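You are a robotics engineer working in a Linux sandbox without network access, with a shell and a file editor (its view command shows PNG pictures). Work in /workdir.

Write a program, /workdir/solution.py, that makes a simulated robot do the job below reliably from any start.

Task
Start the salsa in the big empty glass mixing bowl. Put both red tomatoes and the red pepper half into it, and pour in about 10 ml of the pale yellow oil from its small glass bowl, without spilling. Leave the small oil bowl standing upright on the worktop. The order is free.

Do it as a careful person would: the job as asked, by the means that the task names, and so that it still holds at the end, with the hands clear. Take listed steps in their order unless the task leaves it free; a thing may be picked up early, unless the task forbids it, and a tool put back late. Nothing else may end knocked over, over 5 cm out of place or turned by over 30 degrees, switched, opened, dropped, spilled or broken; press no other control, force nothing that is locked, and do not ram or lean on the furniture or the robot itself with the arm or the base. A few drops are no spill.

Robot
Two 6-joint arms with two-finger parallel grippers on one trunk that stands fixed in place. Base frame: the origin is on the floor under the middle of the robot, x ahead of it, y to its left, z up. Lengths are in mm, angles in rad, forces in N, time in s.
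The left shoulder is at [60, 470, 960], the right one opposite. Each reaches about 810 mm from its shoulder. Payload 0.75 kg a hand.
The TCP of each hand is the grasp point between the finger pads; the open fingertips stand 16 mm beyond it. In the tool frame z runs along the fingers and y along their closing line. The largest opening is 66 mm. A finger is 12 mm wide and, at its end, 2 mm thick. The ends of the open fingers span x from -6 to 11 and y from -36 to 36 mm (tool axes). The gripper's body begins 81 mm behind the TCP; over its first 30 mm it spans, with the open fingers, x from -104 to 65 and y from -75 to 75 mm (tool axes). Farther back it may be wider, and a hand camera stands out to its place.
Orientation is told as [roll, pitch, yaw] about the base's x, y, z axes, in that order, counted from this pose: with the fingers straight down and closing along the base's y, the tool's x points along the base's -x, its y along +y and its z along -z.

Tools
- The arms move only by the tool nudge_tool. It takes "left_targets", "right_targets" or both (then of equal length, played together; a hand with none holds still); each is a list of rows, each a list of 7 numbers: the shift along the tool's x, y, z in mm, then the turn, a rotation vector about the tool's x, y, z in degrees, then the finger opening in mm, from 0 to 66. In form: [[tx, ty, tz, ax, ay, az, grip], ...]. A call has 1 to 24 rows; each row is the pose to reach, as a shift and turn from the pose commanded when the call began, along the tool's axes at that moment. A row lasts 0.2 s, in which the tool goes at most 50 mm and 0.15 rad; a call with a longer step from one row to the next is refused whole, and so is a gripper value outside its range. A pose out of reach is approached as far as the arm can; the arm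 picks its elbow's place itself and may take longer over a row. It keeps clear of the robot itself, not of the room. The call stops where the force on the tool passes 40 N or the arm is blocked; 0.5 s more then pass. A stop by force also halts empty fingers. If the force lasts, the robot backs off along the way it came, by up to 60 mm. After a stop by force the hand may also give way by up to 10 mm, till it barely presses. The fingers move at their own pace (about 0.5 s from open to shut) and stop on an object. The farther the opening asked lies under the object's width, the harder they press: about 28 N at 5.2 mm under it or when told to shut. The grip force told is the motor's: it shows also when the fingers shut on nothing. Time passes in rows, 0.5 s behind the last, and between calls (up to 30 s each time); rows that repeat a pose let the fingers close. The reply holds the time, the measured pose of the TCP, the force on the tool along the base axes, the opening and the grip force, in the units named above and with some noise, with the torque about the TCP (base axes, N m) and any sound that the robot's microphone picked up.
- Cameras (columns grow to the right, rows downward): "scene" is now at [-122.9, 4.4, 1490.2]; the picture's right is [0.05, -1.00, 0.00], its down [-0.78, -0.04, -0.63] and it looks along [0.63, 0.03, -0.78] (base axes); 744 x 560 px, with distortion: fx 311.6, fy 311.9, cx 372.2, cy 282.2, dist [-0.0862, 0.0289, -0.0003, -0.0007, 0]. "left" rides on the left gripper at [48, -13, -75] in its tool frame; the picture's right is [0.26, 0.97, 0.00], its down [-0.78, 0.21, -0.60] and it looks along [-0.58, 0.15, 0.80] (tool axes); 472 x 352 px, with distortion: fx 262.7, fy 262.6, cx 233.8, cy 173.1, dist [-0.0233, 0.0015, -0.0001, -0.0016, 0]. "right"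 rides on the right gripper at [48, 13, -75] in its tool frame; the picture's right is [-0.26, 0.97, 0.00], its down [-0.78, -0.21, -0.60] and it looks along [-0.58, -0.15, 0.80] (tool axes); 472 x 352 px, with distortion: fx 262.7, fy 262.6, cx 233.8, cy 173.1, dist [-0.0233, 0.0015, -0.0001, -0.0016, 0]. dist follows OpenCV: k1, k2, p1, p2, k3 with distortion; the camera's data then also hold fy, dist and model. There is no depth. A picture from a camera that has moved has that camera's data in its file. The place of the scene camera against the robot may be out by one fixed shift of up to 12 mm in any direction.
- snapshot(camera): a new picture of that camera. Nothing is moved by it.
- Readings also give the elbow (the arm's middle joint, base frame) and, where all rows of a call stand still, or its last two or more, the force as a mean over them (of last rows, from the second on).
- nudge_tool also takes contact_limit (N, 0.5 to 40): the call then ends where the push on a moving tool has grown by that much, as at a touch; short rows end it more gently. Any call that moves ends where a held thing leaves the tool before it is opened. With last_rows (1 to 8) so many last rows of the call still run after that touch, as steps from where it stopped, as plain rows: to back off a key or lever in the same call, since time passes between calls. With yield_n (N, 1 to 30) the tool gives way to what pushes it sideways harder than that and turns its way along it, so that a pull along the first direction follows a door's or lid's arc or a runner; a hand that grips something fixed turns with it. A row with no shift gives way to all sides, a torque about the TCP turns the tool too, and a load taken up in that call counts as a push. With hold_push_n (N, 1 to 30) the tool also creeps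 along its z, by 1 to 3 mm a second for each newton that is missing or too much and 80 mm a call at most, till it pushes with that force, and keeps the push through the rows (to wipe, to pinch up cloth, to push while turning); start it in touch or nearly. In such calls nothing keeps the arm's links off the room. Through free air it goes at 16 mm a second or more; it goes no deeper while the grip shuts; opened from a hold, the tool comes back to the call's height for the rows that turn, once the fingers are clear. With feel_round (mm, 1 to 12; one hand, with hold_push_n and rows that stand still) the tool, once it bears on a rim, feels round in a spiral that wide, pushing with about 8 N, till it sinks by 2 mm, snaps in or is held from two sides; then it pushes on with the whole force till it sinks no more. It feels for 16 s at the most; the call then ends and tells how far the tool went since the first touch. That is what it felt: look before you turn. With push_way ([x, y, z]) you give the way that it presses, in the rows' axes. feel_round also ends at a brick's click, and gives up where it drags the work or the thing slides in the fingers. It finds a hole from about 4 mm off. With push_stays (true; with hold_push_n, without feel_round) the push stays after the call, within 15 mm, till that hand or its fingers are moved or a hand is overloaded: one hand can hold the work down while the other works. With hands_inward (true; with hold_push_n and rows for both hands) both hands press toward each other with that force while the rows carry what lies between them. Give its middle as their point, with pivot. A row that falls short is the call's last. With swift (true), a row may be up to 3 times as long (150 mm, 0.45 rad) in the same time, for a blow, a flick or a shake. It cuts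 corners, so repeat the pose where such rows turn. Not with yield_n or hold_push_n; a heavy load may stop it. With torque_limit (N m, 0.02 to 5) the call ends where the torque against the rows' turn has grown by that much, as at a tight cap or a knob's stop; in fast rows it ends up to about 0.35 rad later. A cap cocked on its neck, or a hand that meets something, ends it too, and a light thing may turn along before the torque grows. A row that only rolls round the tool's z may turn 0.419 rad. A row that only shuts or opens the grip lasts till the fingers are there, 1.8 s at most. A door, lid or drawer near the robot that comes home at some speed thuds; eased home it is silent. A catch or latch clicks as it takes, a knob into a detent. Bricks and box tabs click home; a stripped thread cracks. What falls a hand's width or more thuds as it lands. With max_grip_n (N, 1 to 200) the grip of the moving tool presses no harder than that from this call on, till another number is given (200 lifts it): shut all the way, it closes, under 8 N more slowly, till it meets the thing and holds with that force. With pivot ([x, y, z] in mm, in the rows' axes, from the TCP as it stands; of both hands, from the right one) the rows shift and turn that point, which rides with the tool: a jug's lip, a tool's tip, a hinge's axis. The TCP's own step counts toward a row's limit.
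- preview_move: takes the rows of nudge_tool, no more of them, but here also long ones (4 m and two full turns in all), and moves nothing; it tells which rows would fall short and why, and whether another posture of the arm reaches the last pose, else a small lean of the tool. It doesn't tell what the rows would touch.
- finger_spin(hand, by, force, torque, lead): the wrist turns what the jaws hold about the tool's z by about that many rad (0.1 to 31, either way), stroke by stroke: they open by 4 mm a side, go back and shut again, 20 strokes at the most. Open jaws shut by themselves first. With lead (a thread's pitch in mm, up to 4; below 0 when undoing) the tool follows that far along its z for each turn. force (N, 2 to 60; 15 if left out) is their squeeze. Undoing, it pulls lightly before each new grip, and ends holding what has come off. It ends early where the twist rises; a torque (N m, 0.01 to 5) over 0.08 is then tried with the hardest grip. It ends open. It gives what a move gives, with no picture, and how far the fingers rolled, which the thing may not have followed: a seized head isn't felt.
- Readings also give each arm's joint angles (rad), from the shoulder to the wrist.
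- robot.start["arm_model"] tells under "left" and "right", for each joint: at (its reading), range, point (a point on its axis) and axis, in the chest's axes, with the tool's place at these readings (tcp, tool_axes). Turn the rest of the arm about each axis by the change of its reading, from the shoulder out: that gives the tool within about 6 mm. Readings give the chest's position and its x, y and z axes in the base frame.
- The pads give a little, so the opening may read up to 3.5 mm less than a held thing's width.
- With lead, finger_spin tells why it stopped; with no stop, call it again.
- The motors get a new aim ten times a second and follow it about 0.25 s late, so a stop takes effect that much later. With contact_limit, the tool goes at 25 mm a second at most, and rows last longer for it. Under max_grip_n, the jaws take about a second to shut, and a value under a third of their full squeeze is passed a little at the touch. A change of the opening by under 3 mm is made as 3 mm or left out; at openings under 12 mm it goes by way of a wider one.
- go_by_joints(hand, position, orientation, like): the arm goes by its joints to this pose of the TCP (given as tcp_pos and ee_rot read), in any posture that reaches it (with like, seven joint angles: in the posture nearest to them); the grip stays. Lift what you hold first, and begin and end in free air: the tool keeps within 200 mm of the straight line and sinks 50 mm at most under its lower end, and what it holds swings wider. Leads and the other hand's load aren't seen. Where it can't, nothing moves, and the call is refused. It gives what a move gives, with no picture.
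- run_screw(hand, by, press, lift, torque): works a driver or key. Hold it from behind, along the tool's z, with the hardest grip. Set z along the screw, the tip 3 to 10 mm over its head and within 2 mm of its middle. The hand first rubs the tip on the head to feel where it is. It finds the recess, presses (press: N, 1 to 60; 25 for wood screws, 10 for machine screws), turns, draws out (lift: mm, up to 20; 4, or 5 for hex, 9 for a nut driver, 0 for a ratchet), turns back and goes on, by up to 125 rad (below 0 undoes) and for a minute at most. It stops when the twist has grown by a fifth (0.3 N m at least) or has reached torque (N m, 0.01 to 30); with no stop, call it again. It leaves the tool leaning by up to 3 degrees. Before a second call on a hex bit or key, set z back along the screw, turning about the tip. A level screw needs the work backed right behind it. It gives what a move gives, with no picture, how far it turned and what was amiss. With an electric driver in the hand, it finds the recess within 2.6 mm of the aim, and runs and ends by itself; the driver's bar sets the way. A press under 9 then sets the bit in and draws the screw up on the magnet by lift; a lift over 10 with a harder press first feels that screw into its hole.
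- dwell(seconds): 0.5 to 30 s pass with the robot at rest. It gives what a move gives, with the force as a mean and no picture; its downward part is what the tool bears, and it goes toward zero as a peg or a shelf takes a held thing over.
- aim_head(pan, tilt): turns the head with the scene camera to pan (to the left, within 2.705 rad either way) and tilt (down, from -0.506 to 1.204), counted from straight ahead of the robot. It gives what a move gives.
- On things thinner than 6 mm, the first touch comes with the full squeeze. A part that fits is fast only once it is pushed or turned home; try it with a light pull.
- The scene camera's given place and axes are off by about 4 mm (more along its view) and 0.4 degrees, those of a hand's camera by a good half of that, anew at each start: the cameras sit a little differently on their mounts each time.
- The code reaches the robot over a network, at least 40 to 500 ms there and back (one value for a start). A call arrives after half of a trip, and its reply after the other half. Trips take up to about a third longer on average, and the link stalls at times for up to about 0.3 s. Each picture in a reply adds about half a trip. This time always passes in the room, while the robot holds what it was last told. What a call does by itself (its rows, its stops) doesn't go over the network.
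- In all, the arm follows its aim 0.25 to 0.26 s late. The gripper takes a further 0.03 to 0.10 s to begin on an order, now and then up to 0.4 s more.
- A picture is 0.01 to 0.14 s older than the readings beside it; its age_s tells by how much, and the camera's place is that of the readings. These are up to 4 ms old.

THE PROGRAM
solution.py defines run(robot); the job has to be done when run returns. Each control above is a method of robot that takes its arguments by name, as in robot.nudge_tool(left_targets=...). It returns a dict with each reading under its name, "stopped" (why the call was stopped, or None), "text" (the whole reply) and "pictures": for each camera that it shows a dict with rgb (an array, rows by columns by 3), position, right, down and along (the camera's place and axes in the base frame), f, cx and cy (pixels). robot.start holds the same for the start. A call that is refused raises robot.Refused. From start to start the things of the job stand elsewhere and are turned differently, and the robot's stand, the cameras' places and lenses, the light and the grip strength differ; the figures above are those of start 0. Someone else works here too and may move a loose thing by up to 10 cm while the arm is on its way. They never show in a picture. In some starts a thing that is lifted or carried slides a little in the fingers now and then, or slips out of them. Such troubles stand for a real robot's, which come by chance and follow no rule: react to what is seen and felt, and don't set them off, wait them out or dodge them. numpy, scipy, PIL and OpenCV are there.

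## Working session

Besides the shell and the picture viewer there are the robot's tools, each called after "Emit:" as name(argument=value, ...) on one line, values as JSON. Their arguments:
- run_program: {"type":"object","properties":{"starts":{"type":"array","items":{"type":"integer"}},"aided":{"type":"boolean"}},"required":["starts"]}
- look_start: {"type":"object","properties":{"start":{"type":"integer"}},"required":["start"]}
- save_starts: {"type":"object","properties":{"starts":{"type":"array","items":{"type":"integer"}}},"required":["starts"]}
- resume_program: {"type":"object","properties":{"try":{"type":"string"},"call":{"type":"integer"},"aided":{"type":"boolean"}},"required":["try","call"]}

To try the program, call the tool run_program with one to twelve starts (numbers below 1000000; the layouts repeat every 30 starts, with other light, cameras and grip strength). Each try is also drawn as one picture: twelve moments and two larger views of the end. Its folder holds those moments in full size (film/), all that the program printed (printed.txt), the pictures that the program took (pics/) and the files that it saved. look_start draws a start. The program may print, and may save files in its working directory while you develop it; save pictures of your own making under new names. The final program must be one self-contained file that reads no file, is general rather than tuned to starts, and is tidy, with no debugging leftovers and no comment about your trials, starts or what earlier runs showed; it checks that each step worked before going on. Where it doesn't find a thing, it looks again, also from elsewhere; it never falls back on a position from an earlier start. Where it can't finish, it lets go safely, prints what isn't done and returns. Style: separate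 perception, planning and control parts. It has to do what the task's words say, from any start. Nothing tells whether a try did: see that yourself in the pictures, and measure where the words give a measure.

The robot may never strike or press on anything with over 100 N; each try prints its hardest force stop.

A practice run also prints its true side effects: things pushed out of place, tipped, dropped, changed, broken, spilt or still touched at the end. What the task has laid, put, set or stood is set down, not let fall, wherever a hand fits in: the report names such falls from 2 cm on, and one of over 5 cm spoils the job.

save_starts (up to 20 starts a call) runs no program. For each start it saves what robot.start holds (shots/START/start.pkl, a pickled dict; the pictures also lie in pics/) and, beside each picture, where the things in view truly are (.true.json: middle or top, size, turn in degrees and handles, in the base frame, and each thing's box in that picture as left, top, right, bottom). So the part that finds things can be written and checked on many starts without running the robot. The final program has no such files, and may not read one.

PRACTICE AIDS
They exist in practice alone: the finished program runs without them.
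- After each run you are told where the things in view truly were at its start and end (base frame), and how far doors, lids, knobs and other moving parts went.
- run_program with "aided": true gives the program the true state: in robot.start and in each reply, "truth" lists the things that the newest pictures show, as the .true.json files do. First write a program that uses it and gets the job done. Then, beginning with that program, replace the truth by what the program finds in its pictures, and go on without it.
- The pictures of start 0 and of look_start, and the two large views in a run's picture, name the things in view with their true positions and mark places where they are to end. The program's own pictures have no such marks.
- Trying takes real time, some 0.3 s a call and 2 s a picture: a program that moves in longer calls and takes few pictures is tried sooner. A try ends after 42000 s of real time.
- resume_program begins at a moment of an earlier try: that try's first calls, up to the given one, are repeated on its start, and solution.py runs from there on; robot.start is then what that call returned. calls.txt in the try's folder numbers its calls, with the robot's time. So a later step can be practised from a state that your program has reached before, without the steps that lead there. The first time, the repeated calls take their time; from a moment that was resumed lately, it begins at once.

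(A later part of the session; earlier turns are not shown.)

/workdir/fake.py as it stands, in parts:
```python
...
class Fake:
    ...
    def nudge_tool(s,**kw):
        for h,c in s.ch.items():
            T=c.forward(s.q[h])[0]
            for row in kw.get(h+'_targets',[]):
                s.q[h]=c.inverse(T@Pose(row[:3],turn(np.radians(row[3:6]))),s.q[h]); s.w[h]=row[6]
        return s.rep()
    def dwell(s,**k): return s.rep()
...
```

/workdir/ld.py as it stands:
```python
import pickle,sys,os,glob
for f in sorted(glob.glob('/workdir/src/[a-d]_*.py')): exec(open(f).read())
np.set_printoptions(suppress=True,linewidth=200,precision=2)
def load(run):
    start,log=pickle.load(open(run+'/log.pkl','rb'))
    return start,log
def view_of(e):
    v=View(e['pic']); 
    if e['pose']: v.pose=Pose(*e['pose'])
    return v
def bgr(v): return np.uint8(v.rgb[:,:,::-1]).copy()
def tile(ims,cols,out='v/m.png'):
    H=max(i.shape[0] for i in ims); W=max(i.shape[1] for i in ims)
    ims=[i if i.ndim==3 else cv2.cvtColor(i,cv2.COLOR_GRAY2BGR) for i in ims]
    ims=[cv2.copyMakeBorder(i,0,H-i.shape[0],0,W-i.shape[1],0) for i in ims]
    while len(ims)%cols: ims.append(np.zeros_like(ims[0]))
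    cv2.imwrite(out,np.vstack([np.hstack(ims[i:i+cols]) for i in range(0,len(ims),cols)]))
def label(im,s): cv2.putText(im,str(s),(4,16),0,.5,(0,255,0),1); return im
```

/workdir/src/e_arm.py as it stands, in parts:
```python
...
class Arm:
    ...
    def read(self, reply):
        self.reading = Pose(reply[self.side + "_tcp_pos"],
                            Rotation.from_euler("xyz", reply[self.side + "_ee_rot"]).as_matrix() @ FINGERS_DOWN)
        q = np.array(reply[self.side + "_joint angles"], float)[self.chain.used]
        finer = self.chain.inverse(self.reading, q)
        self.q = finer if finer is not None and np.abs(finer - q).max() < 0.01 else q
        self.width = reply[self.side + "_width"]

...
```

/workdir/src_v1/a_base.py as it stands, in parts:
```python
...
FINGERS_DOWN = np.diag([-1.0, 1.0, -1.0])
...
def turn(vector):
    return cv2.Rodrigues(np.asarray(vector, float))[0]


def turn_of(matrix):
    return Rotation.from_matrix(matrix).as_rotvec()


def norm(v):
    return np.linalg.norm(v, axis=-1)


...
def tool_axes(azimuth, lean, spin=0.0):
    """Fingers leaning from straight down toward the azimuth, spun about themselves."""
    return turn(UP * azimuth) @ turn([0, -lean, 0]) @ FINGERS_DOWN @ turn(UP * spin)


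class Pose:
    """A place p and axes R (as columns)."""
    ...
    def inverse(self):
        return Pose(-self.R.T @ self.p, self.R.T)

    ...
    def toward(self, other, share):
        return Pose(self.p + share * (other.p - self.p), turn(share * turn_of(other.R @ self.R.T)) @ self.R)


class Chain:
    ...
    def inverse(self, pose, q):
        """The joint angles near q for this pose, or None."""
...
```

View /workdir/runs/061_start49/film.png

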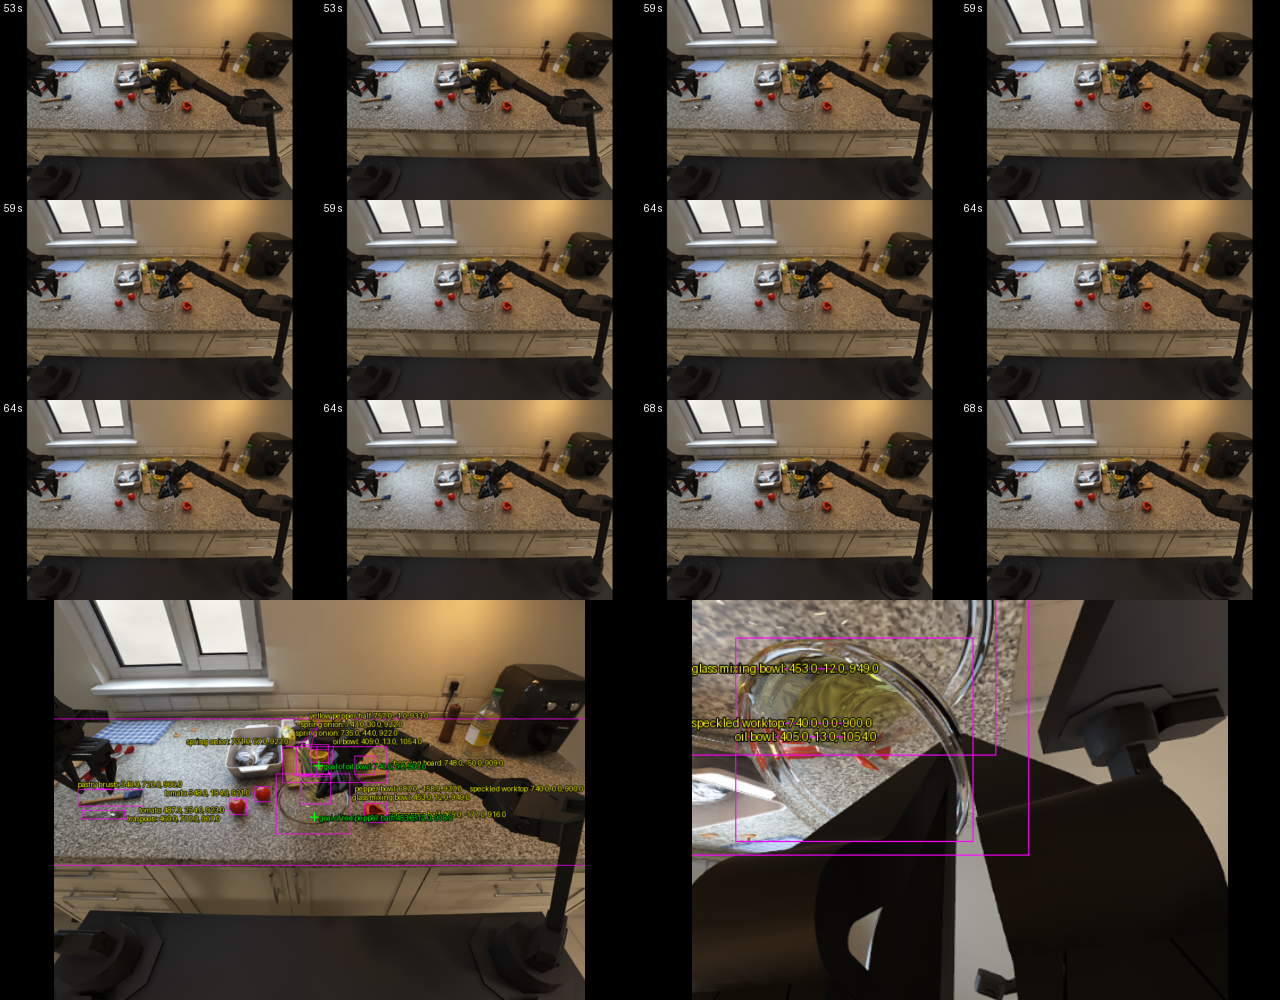

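```bash
cd /workdir && cat > mkside2.py <<'E'
# mkside2.py run x y z lean items...: left camera watches; items: call number, dN, s (left snapshot), r (right snapshot)
import pickle,sys
C={n:(name,kw) for n,name,kw,rep in pickle.load(open('runs/'+sys.argv[1]+'/calls.pkl','rb'))}
x,y,z,lean=map(float,sys.argv[2:6])
L=[('dwell',dict(seconds=float(a[1:]))) if a[0]=='d' else ('snapshot',dict(camera='left')) if a=='s' else ('snapshot',dict(camera='right')) if a=='r' else C[int(a)] for a in sys.argv[6:]]
open('solution.py','w').write(open('src/a_base.py').read()+'''
L=%r
def run(robot):
    R=tool_axes(-np.pi/2,%r)
    robot.go_by_joints(hand='left',position=%r,orientation=list(Rotation.from_matrix(R@FINGERS_DOWN).as_euler('xyz')))
    for k,(name,kw) in enumerate(L):
        r=getattr(robot,name)(**kw)
        if name=='snapshot': cv2.imwrite('x%%02d_%%s_%%.1f.png'%%(k,kw['camera'],r.get('t',0)),r['pictures'][kw['camera']]['rgb'][:,:,::-1])
'''%(L,lean,[x,y,z]))
E
python3 mkside2.py 047_start49 430 150 1050 0.45 s 35 s s s s s s s d1 s d3 s r
```

```text
(no output)
```

Emit:
resume_program(try="047_start49", call=34)

```text
start 49: the program ran to its end; ended at 71 s after 15 calls; force stops 0; side effects: oil bowl tipped; oil bowl is still touched; something was spilt; picture: runs/062_start49/film.png
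truly, at the start (base frame, mm): tomato middle [487.0, 254.0, 923.0]; glass mixing bowl middle [453.0, 12.0, 949.0], turned 170.0 degrees; tomato middle [548.0, 184.0, 921.0]; red pepper half middle [465.0, -177.0, 916.0], turned 10.0 degrees; oil bowl middle [500.0, -317.0, 919.0], turned 148.0 degrees; speckled worktop top [740.0, 0.0, 900.0], turned -90.0 degrees; teaspoon middle [460.0, 700.0, 907.0], turned -82.0 degrees; pastry brush middle [540.0, 720.0, 906.0], turned -75.0 degrees; kitchen scale tare button middle [458.0, -781.0, 919.0], slid to -0.0 (shut 0.0, open 2.0); kitchen scale middle [540.0, -720.0, 909.0], turned -86.0 degrees
truly, at the end (base frame, mm): tomato middle [487.0, 254.0, 923.0]; glass mixing bowl middle [453.0, 12.0, 949.0], turned 170.0 degrees; tomato middle [548.0, 184.0, 921.0]; red pepper half middle [465.0, -177.0, 916.0], turned 10.0 degrees; oil bowl middle [405.0, 13.0, 1053.0], turned -147.0 degrees; speckled worktop top [740.0, 0.0, 900.0], turned -90.0 degrees; spring onion middle [731.0, 67.0, 923.0], turned -162.0 degrees; spring onion middle [735.0, 44.0, 922.0], turned -159.0 degrees; stock cube middle [679.0, -94.0, 923.0], turned -90.0 degrees; sea bream middle [762.0, 198.0, 920.0]; spring onion middle [747.0, 30.0, 922.0], turned -152.0 degrees; pepper bowl middle [687.0, -158.0, 937.0], turned -90.0 degrees; yellow pepper half middle [757.0, -1.0, 933.0], turned -162.0 degrees; sea bream middle [775.0, 290.0, 919.0]; baking dish middle [795.0, 246.0, 931.0], turned -82.0 degrees; chopping board middle [748.0, -50.0, 909.0], turned -78.0 degrees
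truly, parts that move: kitchen scale tare button slides from 0 (shut) to 2 (open) mm: -0 at the start, -0 to -0 on the way, -0 at the end
```

```bash
cd /workdir && cat > t54.py <<'E'
from ld import *
ims=[]
x0,x1,y0,y1=map(int,sys.argv[3].split(',')); sc=float(sys.argv[2])
for f in sys.argv[4:]:
    im=cv2.imread(f)[y0:y1,x0:x1]; im=cv2.resize(im,None,fx=sc,fy=sc,interpolation=cv2.INTER_CUBIC)
    ims.append(label(np.uint8(255*(im/255.)**.8),f[5:8]+' '+f.split('/')[-1]))
tile(ims,int(sys.argv[1]))
E
python3 t54.py 4 1 0,472,0,352 runs/062_start49/x*.png
```

```text
(no output)
```

View /workdir/v/m.png

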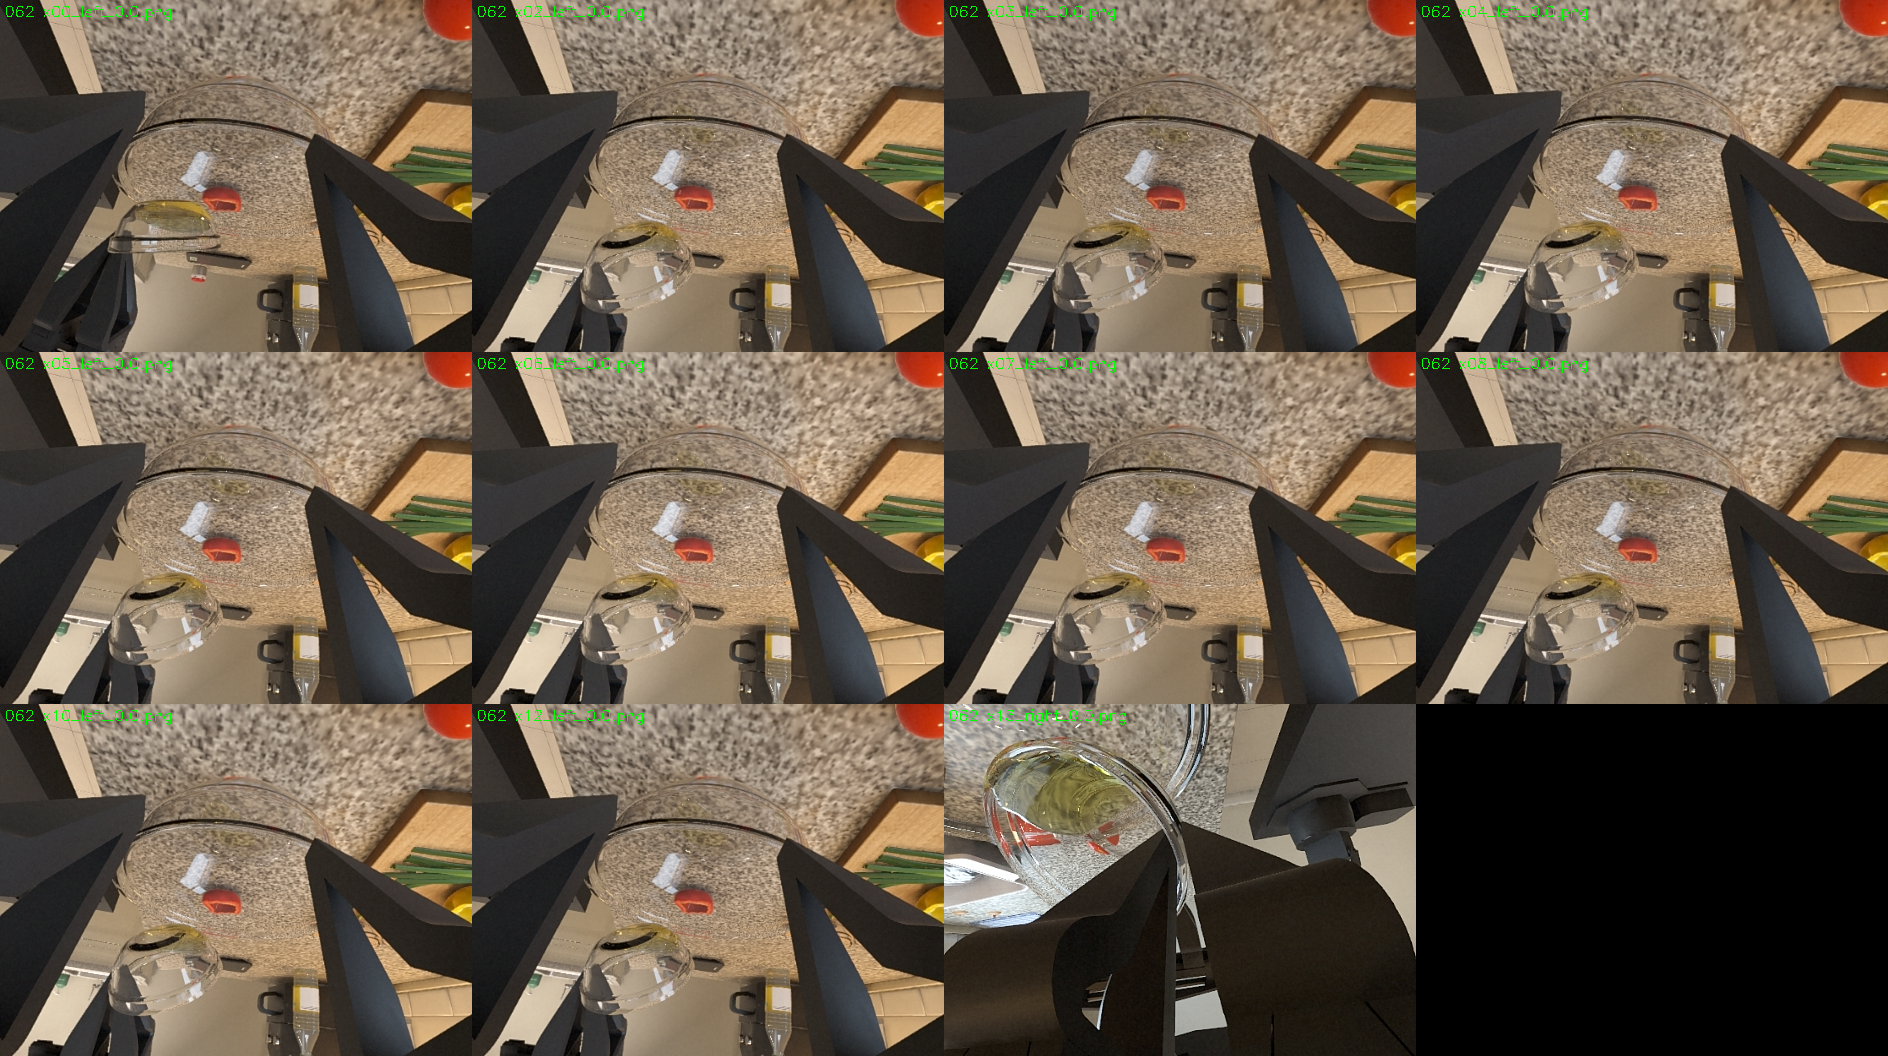

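```bash
cd /workdir && cat > t55.py <<'E'
from ld import *
fs=sorted(glob.glob('runs/'+sys.argv[1]+'/x*left*.png'))
x0,x1,y0,y1=map(int,sys.argv[2].split(',')); sc=float(sys.argv[3])
A=[cv2.imread(f).astype(np.float32) for f in fs]; ims=[]
def al(a,b):
    w=np.eye(3,dtype=np.float32)
    try: w=cv2.findTransformECC(b.mean(2),a.mean(2),w,cv2.MOTION_HOMOGRAPHY,(3,30,1e-5),np.uint8(np.mgrid[:352,:472][0]<200),1)[1]
    except: pass
    return cv2.warpPerspective(a,w,(472,352),flags=cv2.INTER_CUBIC|cv2.WARP_INVERSE_MAP)
def c(im): return cv2.resize(np.uint8(np.clip(im,0,255))[y0:y1,x0:x1][::-1,::-1],None,fx=sc,fy=sc,interpolation=cv2.INTER_CUBIC)
for k in map(int,sys.argv[4].split(',')):
    a=al(A[k],A[0]); ims+=[label(c(a),k),c(np.abs(a-A[0])*5)]
tile(ims,2)
E
python3 t55.py 062_start49 90,370,30,290 3 1,9
```

```text
(no output)
```

View /workdir/v/m.png

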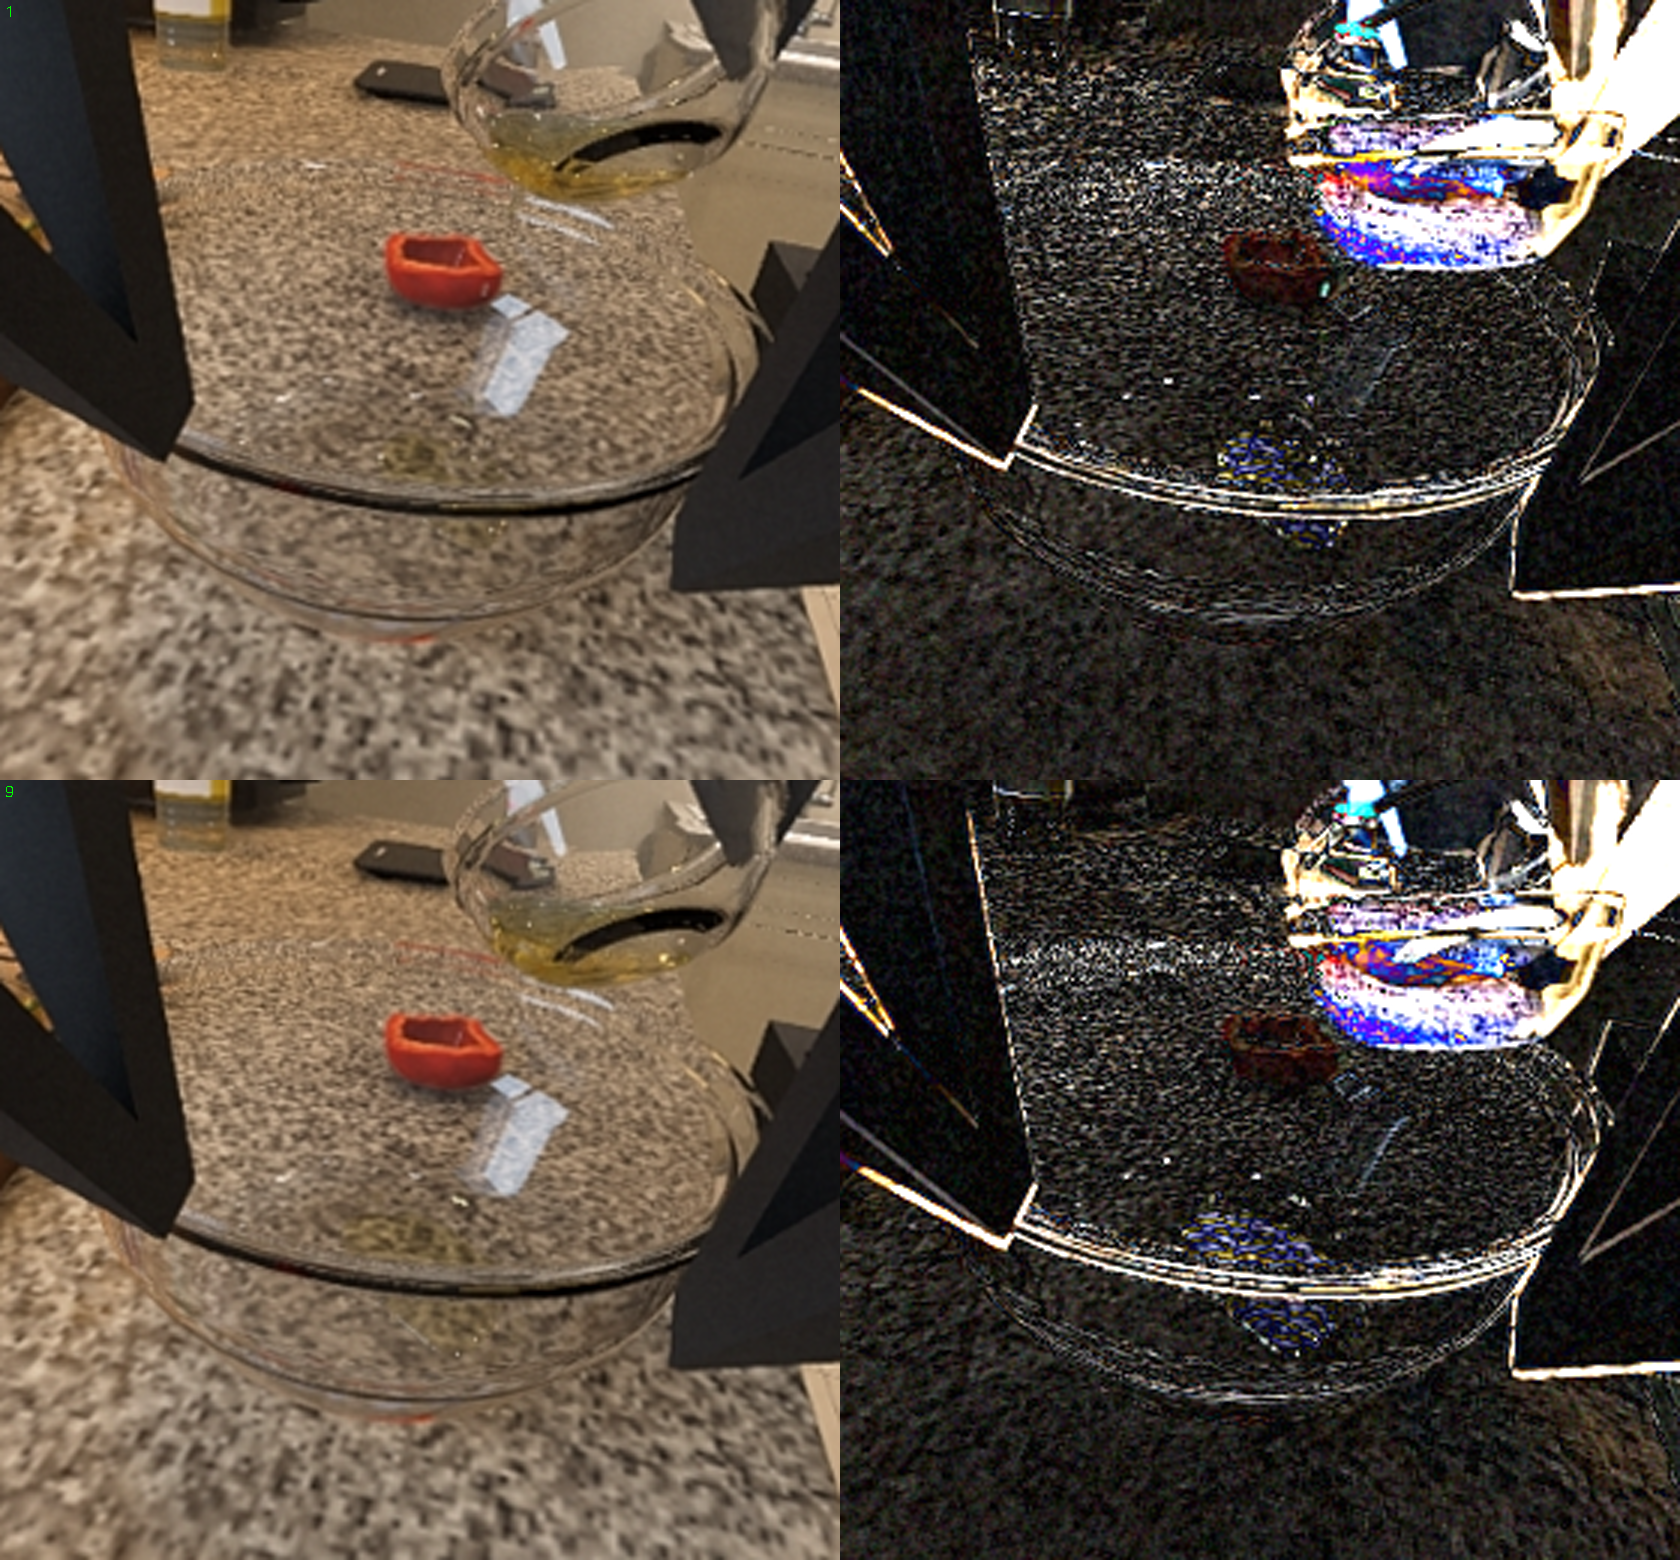

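```bash
cd /workdir && cat > mk3.py <<'E'
# mk3.py run call0 item...  (item: call number, dN dwell, s snapshot, mX,Y,Z,n shift in base axes over n rows)
import pickle,sys
C={n:(name,kw) for n,name,kw,rep in pickle.load(open('runs/'+sys.argv[1]+'/calls.pkl','rb'))}
L=[('dwell',dict(seconds=float(a[1:]))) if a[0]=='d' else ('snapshot',dict(camera='right')) if a=='s' else ('m',list(map(float,a[1:].split(',')))) if a[0]=='m' else C[int(a)] for a in sys.argv[2:]]
open('solution.py','w').write(open('src/a_base.py').read()+'''
L=%r
def run(robot):
    r=robot.dwell(seconds=.5)
    for name,kw in L:
        if name=='m':
            R=Rotation.from_euler('xyz',r['right_ee_rot']).as_matrix()@FINGERS_DOWN; n=int(kw[3])
            r=robot.nudge_tool(right_targets=[[*map(float,np.array(kw[:3])@R*(k+1)/n),0,0,0,0] for k in range(n)])
        else:
            q=getattr(robot,name)(**kw)
            if name!='snapshot': r=q
        print(name,r['t'],r['right_tcp_pos'],r['right_ee_rot'],r['stopped'])
'''%L)
E
python3 mk3.py 047_start49 m10,0,60,8 35 36 d3 s
```

```text
(no output)
```

Emit:
resume_program(try="047_start49", call=34)

```text
start 49: the program ran to its end; ended at 72 s after 6 calls; force stops 0; side effects: oil bowl tipped; oil bowl is still touched; something was spilt; picture: runs/063_start49/film.png
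truly, at the start (base frame, mm): tomato middle [487.0, 254.0, 923.0]; glass mixing bowl middle [453.0, 12.0, 949.0], turned 170.0 degrees; tomato middle [548.0, 184.0, 921.0]; red pepper half middle [465.0, -177.0, 916.0], turned 10.0 degrees; oil bowl middle [500.0, -317.0, 919.0], turned 148.0 degrees; speckled worktop top [740.0, 0.0, 900.0], turned -90.0 degrees; teaspoon middle [460.0, 700.0, 907.0], turned -82.0 degrees; pastry brush middle [540.0, 720.0, 906.0], turned -75.0 degrees; kitchen scale tare button middle [458.0, -781.0, 919.0], slid to -0.0 (shut 0.0, open 2.0); kitchen scale middle [540.0, -720.0, 909.0], turned -86.0 degrees
truly, at the end (base frame, mm): tomato middle [487.0, 254.0, 923.0]; glass mixing bowl middle [453.0, 12.0, 949.0], turned 170.0 degrees; tomato middle [548.0, 184.0, 921.0]; red pepper half middle [465.0, -177.0, 916.0], turned 10.0 degrees; oil bowl middle [412.0, 11.0, 1094.0], turned -146.0 degrees; speckled worktop top [740.0, 0.0, 900.0], turned -90.0 degrees; teaspoon middle [460.0, 700.0, 907.0], turned -82.0 degrees; pepper bowl middle [687.0, -158.0, 937.0], turned -90.0 degrees; spring onion middle [731.0, 67.0, 923.0], turned -162.0 degrees; spring onion middle [735.0, 44.0, 922.0], turned -159.0 degrees; spring onion middle [747.0, 30.0, 922.0], turned -152.0 degrees; yellow pepper half middle [757.0, -1.0, 933.0], turned -162.0 degrees; pastry brush middle [540.0, 720.0, 906.0], turned -75.0 degrees; chopping board middle [748.0, -50.0, 909.0], turned -78.0 degrees
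truly, parts that move: kitchen scale tare button slides from 0 (shut) to 2 (open) mm: -0 at the start, -0 to -0 on the way, -0 at the end
m 57.0 [374.3, 3.6, 1099.8] [-0.234, -0.208, 1.835] None
nudge_tool 62.2 [380.6, -6.4, 1114.0] [-0.059, -0.599, 1.768] None
dwell 67.4 [380.5, -6.1, 1111.6] [-0.056, -0.597, 1.763] None
dwell 71.2 [380.4, -6.2, 1111.2] [-0.056, -0.597, 1.763] None
snapshot 71.2 [380.4, -6.2, 1111.2] [-0.056, -0.597, 1.763] None
```

```bash
cd /workdir && cat t43.py; python3 t43.py runs/047_start{0,37,22,41,46,49} runs/042_start{3,30,33,35,0,22,37,41,46} 2>&1 | cut -c1-170
```

```text
from ld import *
import re
ims=[]
for run in sys.argv[1:]:
    start,log=load(run); txt=open(run+'/printed.txt').read()
    sc=[e for e in log if e.get('side')=='scene']
    a,b=view_of(sc[2]),view_of(sc[-1])
    big=at_height(np.array(re.findall(r'bowl \[ *([-\d.]+) +([-\d.]+) *\]',txt)[0],float),TOP)
    G=plane_grid(big-70,big+70,1.0,TOP+6)
    d=blur(b.tint-a.tint,.7); d-=np.median(d)
    g=blur(b.grey-a.grey,.7); g-=np.median(g)
    D=a.sample(d,G); Gg=-a.sample(g,G); S=blur(D/.05+Gg/.13,1.5)/2
    top=np.percentile(S,97); m=S>top/2
    n,lab=cv2.connectedComponents(m.astype(np.uint8)); m=lab==lab[np.unravel_index(blur(S,8).argmax(),S.shape)]
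    P=re.findall(r'POURED ([\d.]+)',txt)
    print(run,'poured',P and P[0][:5],'area',m.sum(),'per ml %.0f'%(m.sum()/float(P[0])) if P else '', 'at',(G[m].mean(0)-big)[:2].round(),'top %.2f'%top)
    ims.append(label(cv2.resize(np.uint8(np.clip(60+S*150,0,255))[::-1,::-1],None,fx=2,fy=2),run[5:]))
tile(ims,5)
runs/047_start0 poured 9.928 area 2272 per ml 229 at [  6. -16.] top 1.10
runs/047_start37 poured 9.456 area 1501 per ml 159 at [ -2. -17.] top 1.02
runs/047_start22 poured 11.18 area 2527 per ml 226 at [5. 3.] top 0.98
runs/047_start41 poured 10.59 area 2252 per ml 212 at [-2.  5.] top 1.00
runs/047_start46 poured 13.28 area 1985 per ml 149 at [ 7. -1.] top 0.98
runs/047_start49 poured 11.98 area 1640 per ml 137 at [  3. -15.] top 1.00
runs/042_start3 poured 8.287 area 1473 per ml 178 at [-11. -14.] top 0.69
runs/042_start30 poured 10.35 area 2825 per ml 273 at [  3. -11.] top 0.99
runs/042_start33 poured 6.835 area 1407 per ml 206 at [-15. -13.] top 0.59
runs/042_start35 poured 6.630 area 1407 per ml 212 at [  3. -18.] top 0.99
runs/042_start0 poured 9.778 area 1636 per ml 167 at [  2. -19.] top 0.93
runs/042_start22 poured 10.48 area 2532 per ml 242 at [-2.  2.] top 0.85
runs/042_start37 poured 8.867 area 1174 per ml 132 at [ -3. -19.] top 0.81
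runs/042_start41 poured 9.924 area 2088 per ml 210 at [-1.  2.] top 1.00
runs/042_start46 poured 9.163 area 1649 per ml 180 at [6. 2.] top 0.91
```

View /workdir/v/m.png

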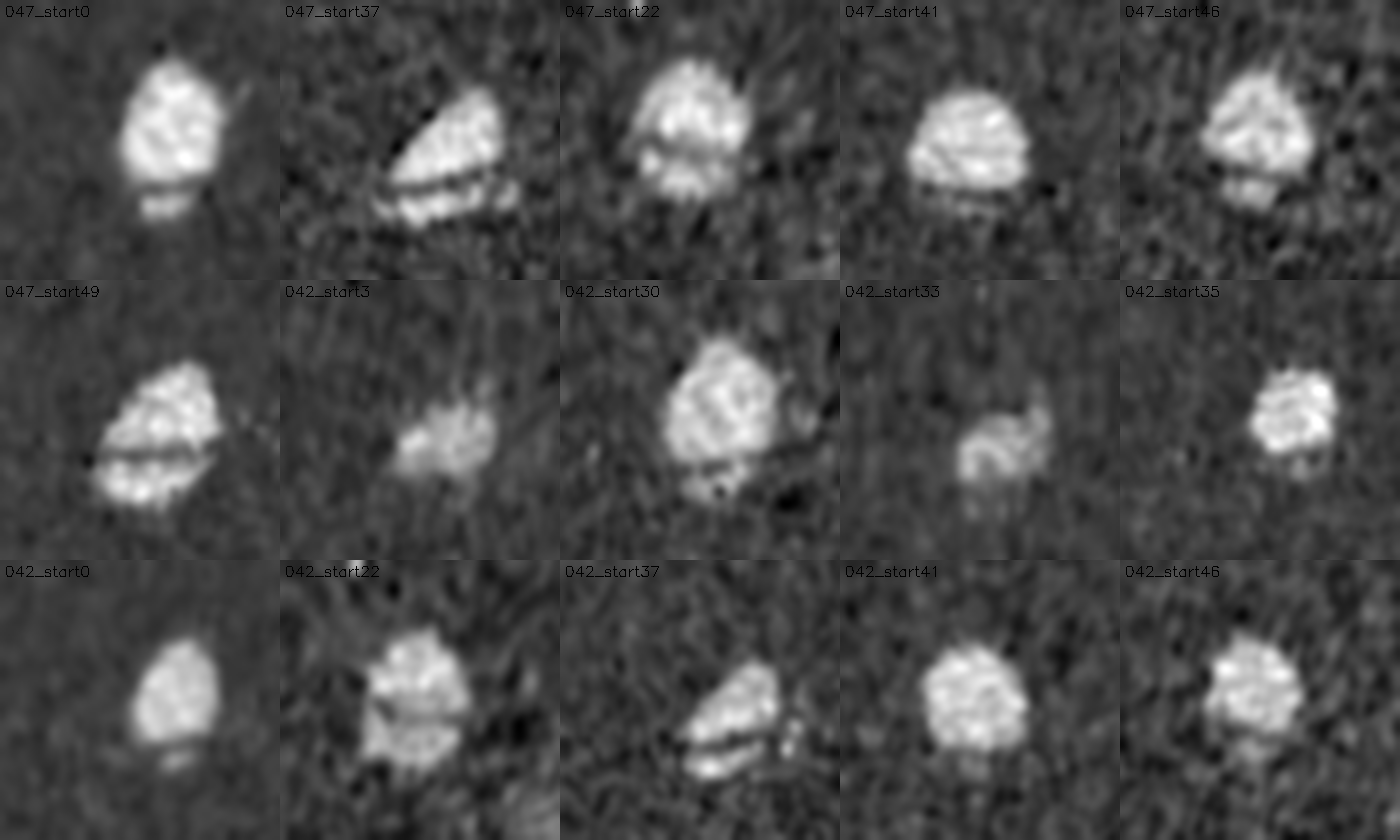

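```bash
cd /workdir && cat > mk4.py <<'E'
# mk4.py run item...  (item: N or N:a-b rows of a call, dN dwell, s snapshot)
import pickle,sys
C={n:(name,kw) for n,name,kw,rep in pickle.load(open('runs/'+sys.argv[1]+'/calls.pkl','rb'))}
exec(open('src/a_base.py').read())
def part(a):
    n,r=a.split(':'); i,j=map(int,r.split('-'))
    P=[Pose(np.zeros(3),np.eye(3))]+[Pose(row[:3],turn(np.radians(row[3:6]))) for row in C[int(n)][1]['right_targets']]
    Q=P[i:j+1] if j>i else P[j:i+1][::-1]
    return 'nudge_tool',dict(right_targets=[[*map(float,d.p),*map(float,np.degrees(turn_of(d.R))),0.] for d in (Q[0].inverse()@p for p in Q[1:])])
L=[('dwell',dict(seconds=float(a[1:]))) if a[0]=='d' else ('snapshot',dict(camera='right')) if a=='s' else part(a) if ':' in a else C[int(a)] for a in sys.argv[2:]]
open('solution.py','w').write('L=%r\ndef run(robot):\n    for name,kw in L:\n        r=getattr(robot,name)(**kw)\n        if name!="snapshot": print(name,r["t"],r["right_tcp_pos"],r["right_ee_rot"],r["stopped"])\n'%L)
print([len(C[n][1].get('right_targets',[])) for n in (35,38,40)])
E
python3 mk4.py 047_start49 35:0-5 s 35:5-7 s 35:7-9 s 35:9-11 s 35:11-13 s d3 s; python3 - <<'E'
import pickle,numpy as np
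np.set_printoptions(suppress=True,precision=1)
C={n:(name,kw) for n,name,kw,rep in pickle.load(open('/workdir/runs/047_start49/calls.pkl','rb'))}
for i,r in enumerate(C[35][1]['right_targets']): print(i+1,np.array(r[:6]),'%.1f'%np.linalg.norm(r[3:6]))
E
```

```text
[22, 19, 13]
1 [ -1.7  -2.8 -17.8   1.2  -1.9   0.1] 2.3
2 [ -1.6  -3.1 -18.9   0.9  -2.8   0.3] 3.0
3 [ -1.4  -3.5 -20.4   0.5  -4.1   0.7] 4.2
4 [ -1.2  -3.9 -22.    0.1  -5.4   1. ] 5.5
5 [ -1.   -4.3 -23.5  -0.3  -6.7   1.4] 6.8
6 [ -0.8  -4.7 -24.8  -0.8  -8.    1.7] 8.2
7 [ -0.5  -5.  -25.9  -1.2  -9.2   2.1] 9.6
8 [ -0.2  -5.3 -27.   -1.7 -10.5   2.5] 10.9
9 [  0.1  -5.6 -28.1  -2.1 -11.8   2.9] 12.3
10 [  0.5  -5.9 -29.1  -2.6 -13.1   3.2] 13.7
11 [  0.9  -6.3 -30.2  -3.1 -14.3   3.6] 15.1
12 [  1.3  -6.6 -31.2  -3.5 -15.6   4. ] 16.5
13 [  1.7  -6.9 -32.2  -4.  -16.9   4.4] 17.9
14 [  2.1  -7.2 -33.2  -4.5 -18.2   4.7] 19.3
15 [  2.7  -7.6 -34.2  -4.9 -19.4   5.1] 20.7
16 [  3.2  -7.9 -35.2  -5.4 -20.7   5.5] 22.1
17 [  3.7  -8.2 -36.1  -5.9 -22.    5.9] 23.5
18 [  4.1  -8.4 -36.8  -6.2 -22.8   6.1] 24.4
19 [  4.2  -8.6 -37.1  -6.3 -23.3   6.2] 24.9
20 [  4.2  -8.6 -37.1  -6.3 -23.3   6.2] 24.9
21 [  4.2  -8.6 -37.1  -6.3 -23.3   6.2] 24.9
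22 [  5.8  -6.1 -18.6  -7.9 -21.8   6.6] 24.1
```

Emit:
resume_program(try="047_start49", call=34)

```text
start 49: the program ran to its end; ended at 66 s after 12 calls; force stops 0; side effects: oil bowl is still touched; picture: runs/064_start49/film.png
truly, at the start (base frame, mm): tomato middle [487.0, 254.0, 923.0]; glass mixing bowl middle [453.0, 12.0, 949.0], turned 170.0 degrees; tomato middle [548.0, 184.0, 921.0]; red pepper half middle [465.0, -177.0, 916.0], turned 10.0 degrees; oil bowl middle [500.0, -317.0, 919.0], turned 148.0 degrees; speckled worktop top [740.0, 0.0, 900.0], turned -90.0 degrees; teaspoon middle [460.0, 700.0, 907.0], turned -82.0 degrees; pastry brush middle [540.0, 720.0, 906.0], turned -75.0 degrees; kitchen scale tare button middle [458.0, -781.0, 919.0], slid to -0.0 (shut 0.0, open 2.0); kitchen scale middle [540.0, -720.0, 909.0], turned -86.0 degrees
truly, at the end (base frame, mm): tomato middle [487.0, 254.0, 923.0]; glass mixing bowl middle [453.0, 12.0, 949.0], turned 170.0 degrees; tomato middle [548.0, 184.0, 921.0]; red pepper half middle [465.0, -177.0, 916.0], turned 10.0 degrees; oil bowl middle [405.0, 14.0, 1049.0], turned -146.0 degrees; speckled worktop top [740.0, 0.0, 900.0], turned -90.0 degrees; teaspoon middle [460.0, 700.0, 907.0], turned -82.0 degrees; pepper bowl middle [687.0, -158.0, 937.0], turned -90.0 degrees; spring onion middle [731.0, 67.0, 923.0], turned -162.0 degrees; spring onion middle [735.0, 44.0, 922.0], turned -159.0 degrees; spring onion middle [747.0, 30.0, 922.0], turned -152.0 degrees; yellow pepper half middle [757.0, -1.0, 933.0], turned -162.0 degrees; chopping board middle [748.0, -50.0, 909.0], turned -78.0 degrees; pastry brush middle [540.0, 720.0, 906.0],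 turned -75.0 degrees
truly, parts that move: kitchen scale tare button slides from 0 (shut) to 2 (open) mm: -0 at the start, -0 to -0 on the way, -0 at the end
nudge_tool 55.3 [369.1, 3.3, 1058.3] [-0.201, -0.304, 1.829] None
nudge_tool 56.9 [369.8, 2.0, 1061.3] [-0.185, -0.349, 1.823] None
nudge_tool 58.5 [370.9, 1.3, 1062.8] [-0.169, -0.398, 1.817] None
nudge_tool 60.0 [370.4, -0.1, 1065.2] [-0.145, -0.444, 1.806] None
nudge_tool 61.6 [371.7, -1.6, 1066.3] [-0.127, -0.491, 1.803] None
dwell 65.8 [371.4, -2.0, 1066.7] [-0.127, -0.492, 1.803] None
```

```bash
cd /workdir && python3 t54.py 4 1.6 20,310,0,200 runs/064_start49/pics/*right.png
```

```text
(no output)
```

View /workdir/v/m.png

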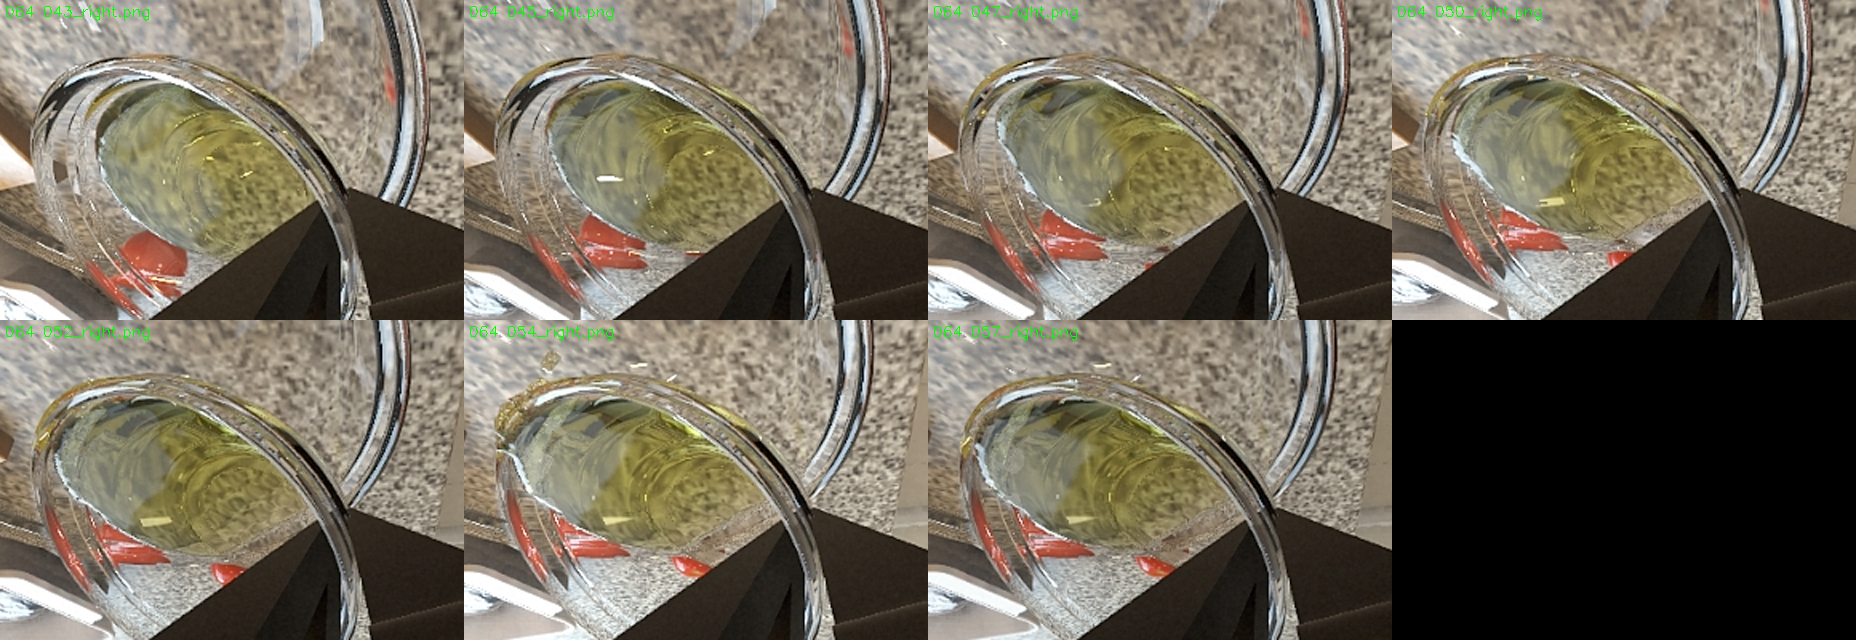

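```bash
cd /workdir && python3 mk4.py 047_start49 35:0-5 35:5-9 35:9-13 d1 35:13-15 d1 s 35:15-17 d1 s 35:17-22 d3 s
```

```text
[22, 19, 13]
```

Emit:
resume_program(try="047_start49", call=34)

```text
start 49: the program ran to its end; ended at 73 s after 13 calls; force stops 0; side effects: oil bowl tipped; oil bowl is still touched; something was spilt; picture: runs/065_start49/film.png
truly, at the start (base frame, mm): tomato middle [487.0, 254.0, 923.0]; glass mixing bowl middle [453.0, 12.0, 949.0], turned 170.0 degrees; tomato middle [548.0, 184.0, 921.0]; red pepper half middle [465.0, -177.0, 916.0], turned 10.0 degrees; oil bowl middle [500.0, -317.0, 919.0], turned 148.0 degrees; speckled worktop top [740.0, 0.0, 900.0], turned -90.0 degrees; teaspoon middle [460.0, 700.0, 907.0], turned -82.0 degrees; pastry brush middle [540.0, 720.0, 906.0], turned -75.0 degrees; kitchen scale tare button middle [458.0, -781.0, 919.0], slid to -0.0 (shut 0.0, open 2.0); kitchen scale middle [540.0, -720.0, 909.0], turned -86.0 degrees
truly, at the end (base frame, mm): tomato middle [487.0, 254.0, 923.0]; glass mixing bowl middle [453.0, 12.0, 949.0], turned 170.0 degrees; tomato middle [548.0, 184.0, 921.0]; red pepper half middle [465.0, -177.0, 916.0], turned 10.0 degrees; oil bowl middle [405.0, 13.0, 1053.0], turned -147.0 degrees; speckled worktop top [740.0, 0.0, 900.0], turned -90.0 degrees; teaspoon middle [460.0, 700.0, 907.0], turned -82.0 degrees; pepper bowl middle [687.0, -158.0, 937.0], turned -90.0 degrees; spring onion middle [731.0, 67.0, 923.0], turned -162.0 degrees; spring onion middle [735.0, 44.0, 922.0], turned -159.0 degrees; spring onion middle [747.0, 30.0, 922.0], turned -152.0 degrees; yellow pepper half middle [757.0, -1.0, 933.0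], turned -162.0 degrees; chopping board middle [748.0, -50.0, 909.0], turned -78.0 degrees; pastry brush middle [540.0, 720.0, 906.0], turned -75.0 degrees
truly, parts that move: kitchen scale tare button slides from 0 (shut) to 2 (open) mm: -0 at the start, -0 to -0 on the way, -0 at the end
nudge_tool 55.3 [369.2, 3.6, 1058.4] [-0.202, -0.304, 1.829] None
nudge_tool 56.9 [370.8, 1.3, 1063.0] [-0.166, -0.394, 1.815] None
nudge_tool 58.5 [371.1, -1.7, 1066.9] [-0.127, -0.483, 1.8] None
dwell 60.2 [371.4, -1.5, 1066.8] [-0.127, -0.489, 1.8] None
nudge_tool 61.4 [371.9, -3.1, 1068.8] [-0.106, -0.534, 1.789] None
dwell 63.2 [371.7, -3.4, 1069.1] [-0.106, -0.536, 1.789] None
nudge_tool 64.7 [372.2, -4.4, 1070.0] [-0.086, -0.579, 1.78] None
dwell 66.5 [372.2, -4.6, 1070.1] [-0.086, -0.581, 1.78] None
nudge_tool 68.7 [373.0, -4.8, 1070.8] [-0.07, -0.606, 1.771] None
dwell 72.4 [372.7, -5.4, 1069.5] [-0.066, -0.604, 1.77] None
```

```bash
cd /workdir && cat > mk5.py <<'E'
# mk5.py run call item...  (item: a,b,c rows by (extrapolated) index of the call; dN dwell; s snapshot)
import pickle,sys
C={n:(name,kw) for n,name,kw,rep in pickle.load(open('runs/'+sys.argv[1]+'/calls.pkl','rb'))}
exec(open('src/a_base.py').read())
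P=[Pose(np.zeros(3),np.eye(3))]+[Pose(row[:3],turn(np.radians(row[3:6]))) for row in C[int(sys.argv[2])][1]['right_targets']][:16]
D=P[12].inverse()@P[16]; D=Pose(np.zeros(3),np.eye(3)).toward(D,.25)
for _ in range(40): P.append(P[-1]@D)
at=P[0]; L=[]
for a in sys.argv[3:]:
    if a[0]=='d': L.append(('dwell',dict(seconds=float(a[1:]))))
    elif a=='s': L.append(('snapshot',dict(camera='right')))
    else:
        Q=[P[int(k)].toward(P[int(k)+1],k%1) for k in map(float,a.split(','))]
        L.append(('nudge_tool',dict(right_targets=[[*map(float,d.p),*map(float,np.degrees(turn_of(d.R))),0.] for d in (at.inverse()@p for p in Q)]))); at=Q[-1]
open('solution.py','w').write('L=%r\ndef run(robot):\n    for name,kw in L:\n        r=getattr(robot,name)(**kw)\n        if name!="snapshot": print(name,r["t"],r["right_tcp_pos"],r["right_ee_rot"],r["stopped"])\n'%L)
E
python3 mk5.py 047_start49 35 1,3,6,9,11,13,15,17,19,21,23,25,27,29,30,30,28,25,21,17,13,9,5,2 s d3 s
```

```text
(no output)
```

Emit:
resume_program(try="047_start49", call=34)

```text
start 49: the program ran to its end; ended at 64 s after 4 calls; force stops 0; side effects: oil bowl is still touched; picture: runs/066_start49/film.png
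truly, at the start (base frame, mm): tomato middle [487.0, 254.0, 923.0]; glass mixing bowl middle [453.0, 12.0, 949.0], turned 170.0 degrees; tomato middle [548.0, 184.0, 921.0]; red pepper half middle [465.0, -177.0, 916.0], turned 10.0 degrees; oil bowl middle [500.0, -317.0, 919.0], turned 148.0 degrees; speckled worktop top [740.0, 0.0, 900.0], turned -90.0 degrees; teaspoon middle [460.0, 700.0, 907.0], turned -82.0 degrees; pastry brush middle [540.0, 720.0, 906.0], turned -75.0 degrees; kitchen scale tare button middle [458.0, -781.0, 919.0], slid to -0.0 (shut 0.0, open 2.0); kitchen scale middle [540.0, -720.0, 909.0], turned -86.0 degrees
truly, at the end (base frame, mm): tomato middle [487.0, 254.0, 923.0]; glass mixing bowl middle [453.0, 12.0, 949.0], turned 170.0 degrees; tomato middle [548.0, 184.0, 921.0]; red pepper half middle [465.0, -177.0, 916.0], turned 10.0 degrees; oil bowl middle [404.0, 11.0, 1056.0], turned -146.0 degrees; teaspoon middle [460.0, 700.0, 907.0], turned -82.0 degrees; pepper bowl middle [687.0, -158.0, 937.0], turned -90.0 degrees; spring onion middle [731.0, 67.0, 923.0], turned -162.0 degrees; spring onion middle [735.0, 44.0, 922.0], turned -159.0 degrees; spring onion middle [747.0, 30.0, 922.0], turned -152.0 degrees; paprika bowl middle [746.0, -93.0, 937.0], turned -90.0 degrees; chopping board middle [748.0, -50.0, 909.0], turned -78.0 degrees; pastry brush middle [540.0, 720.0, 906.0], turned -75.0 degrees
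truly, parts that move: kitchen scale tare button slides from 0 (shut) to 2 (open) mm: -0 at the start, -0 to -0 on the way, -0 at the end
nudge_tool 59.1 [367.0, -0.9, 1072.7] [-0.246, -0.262, 1.843] None
dwell 63.3 [367.4, -0.5, 1073.1] [-0.249, -0.26, 1.844] None
```

```bash
cd /workdir && python3 t54.py 3 1.6 20,340,0,220 runs/066_start49/pics/*right.png runs/060_start49/pics/*right.png
```

```text
(no output)
```

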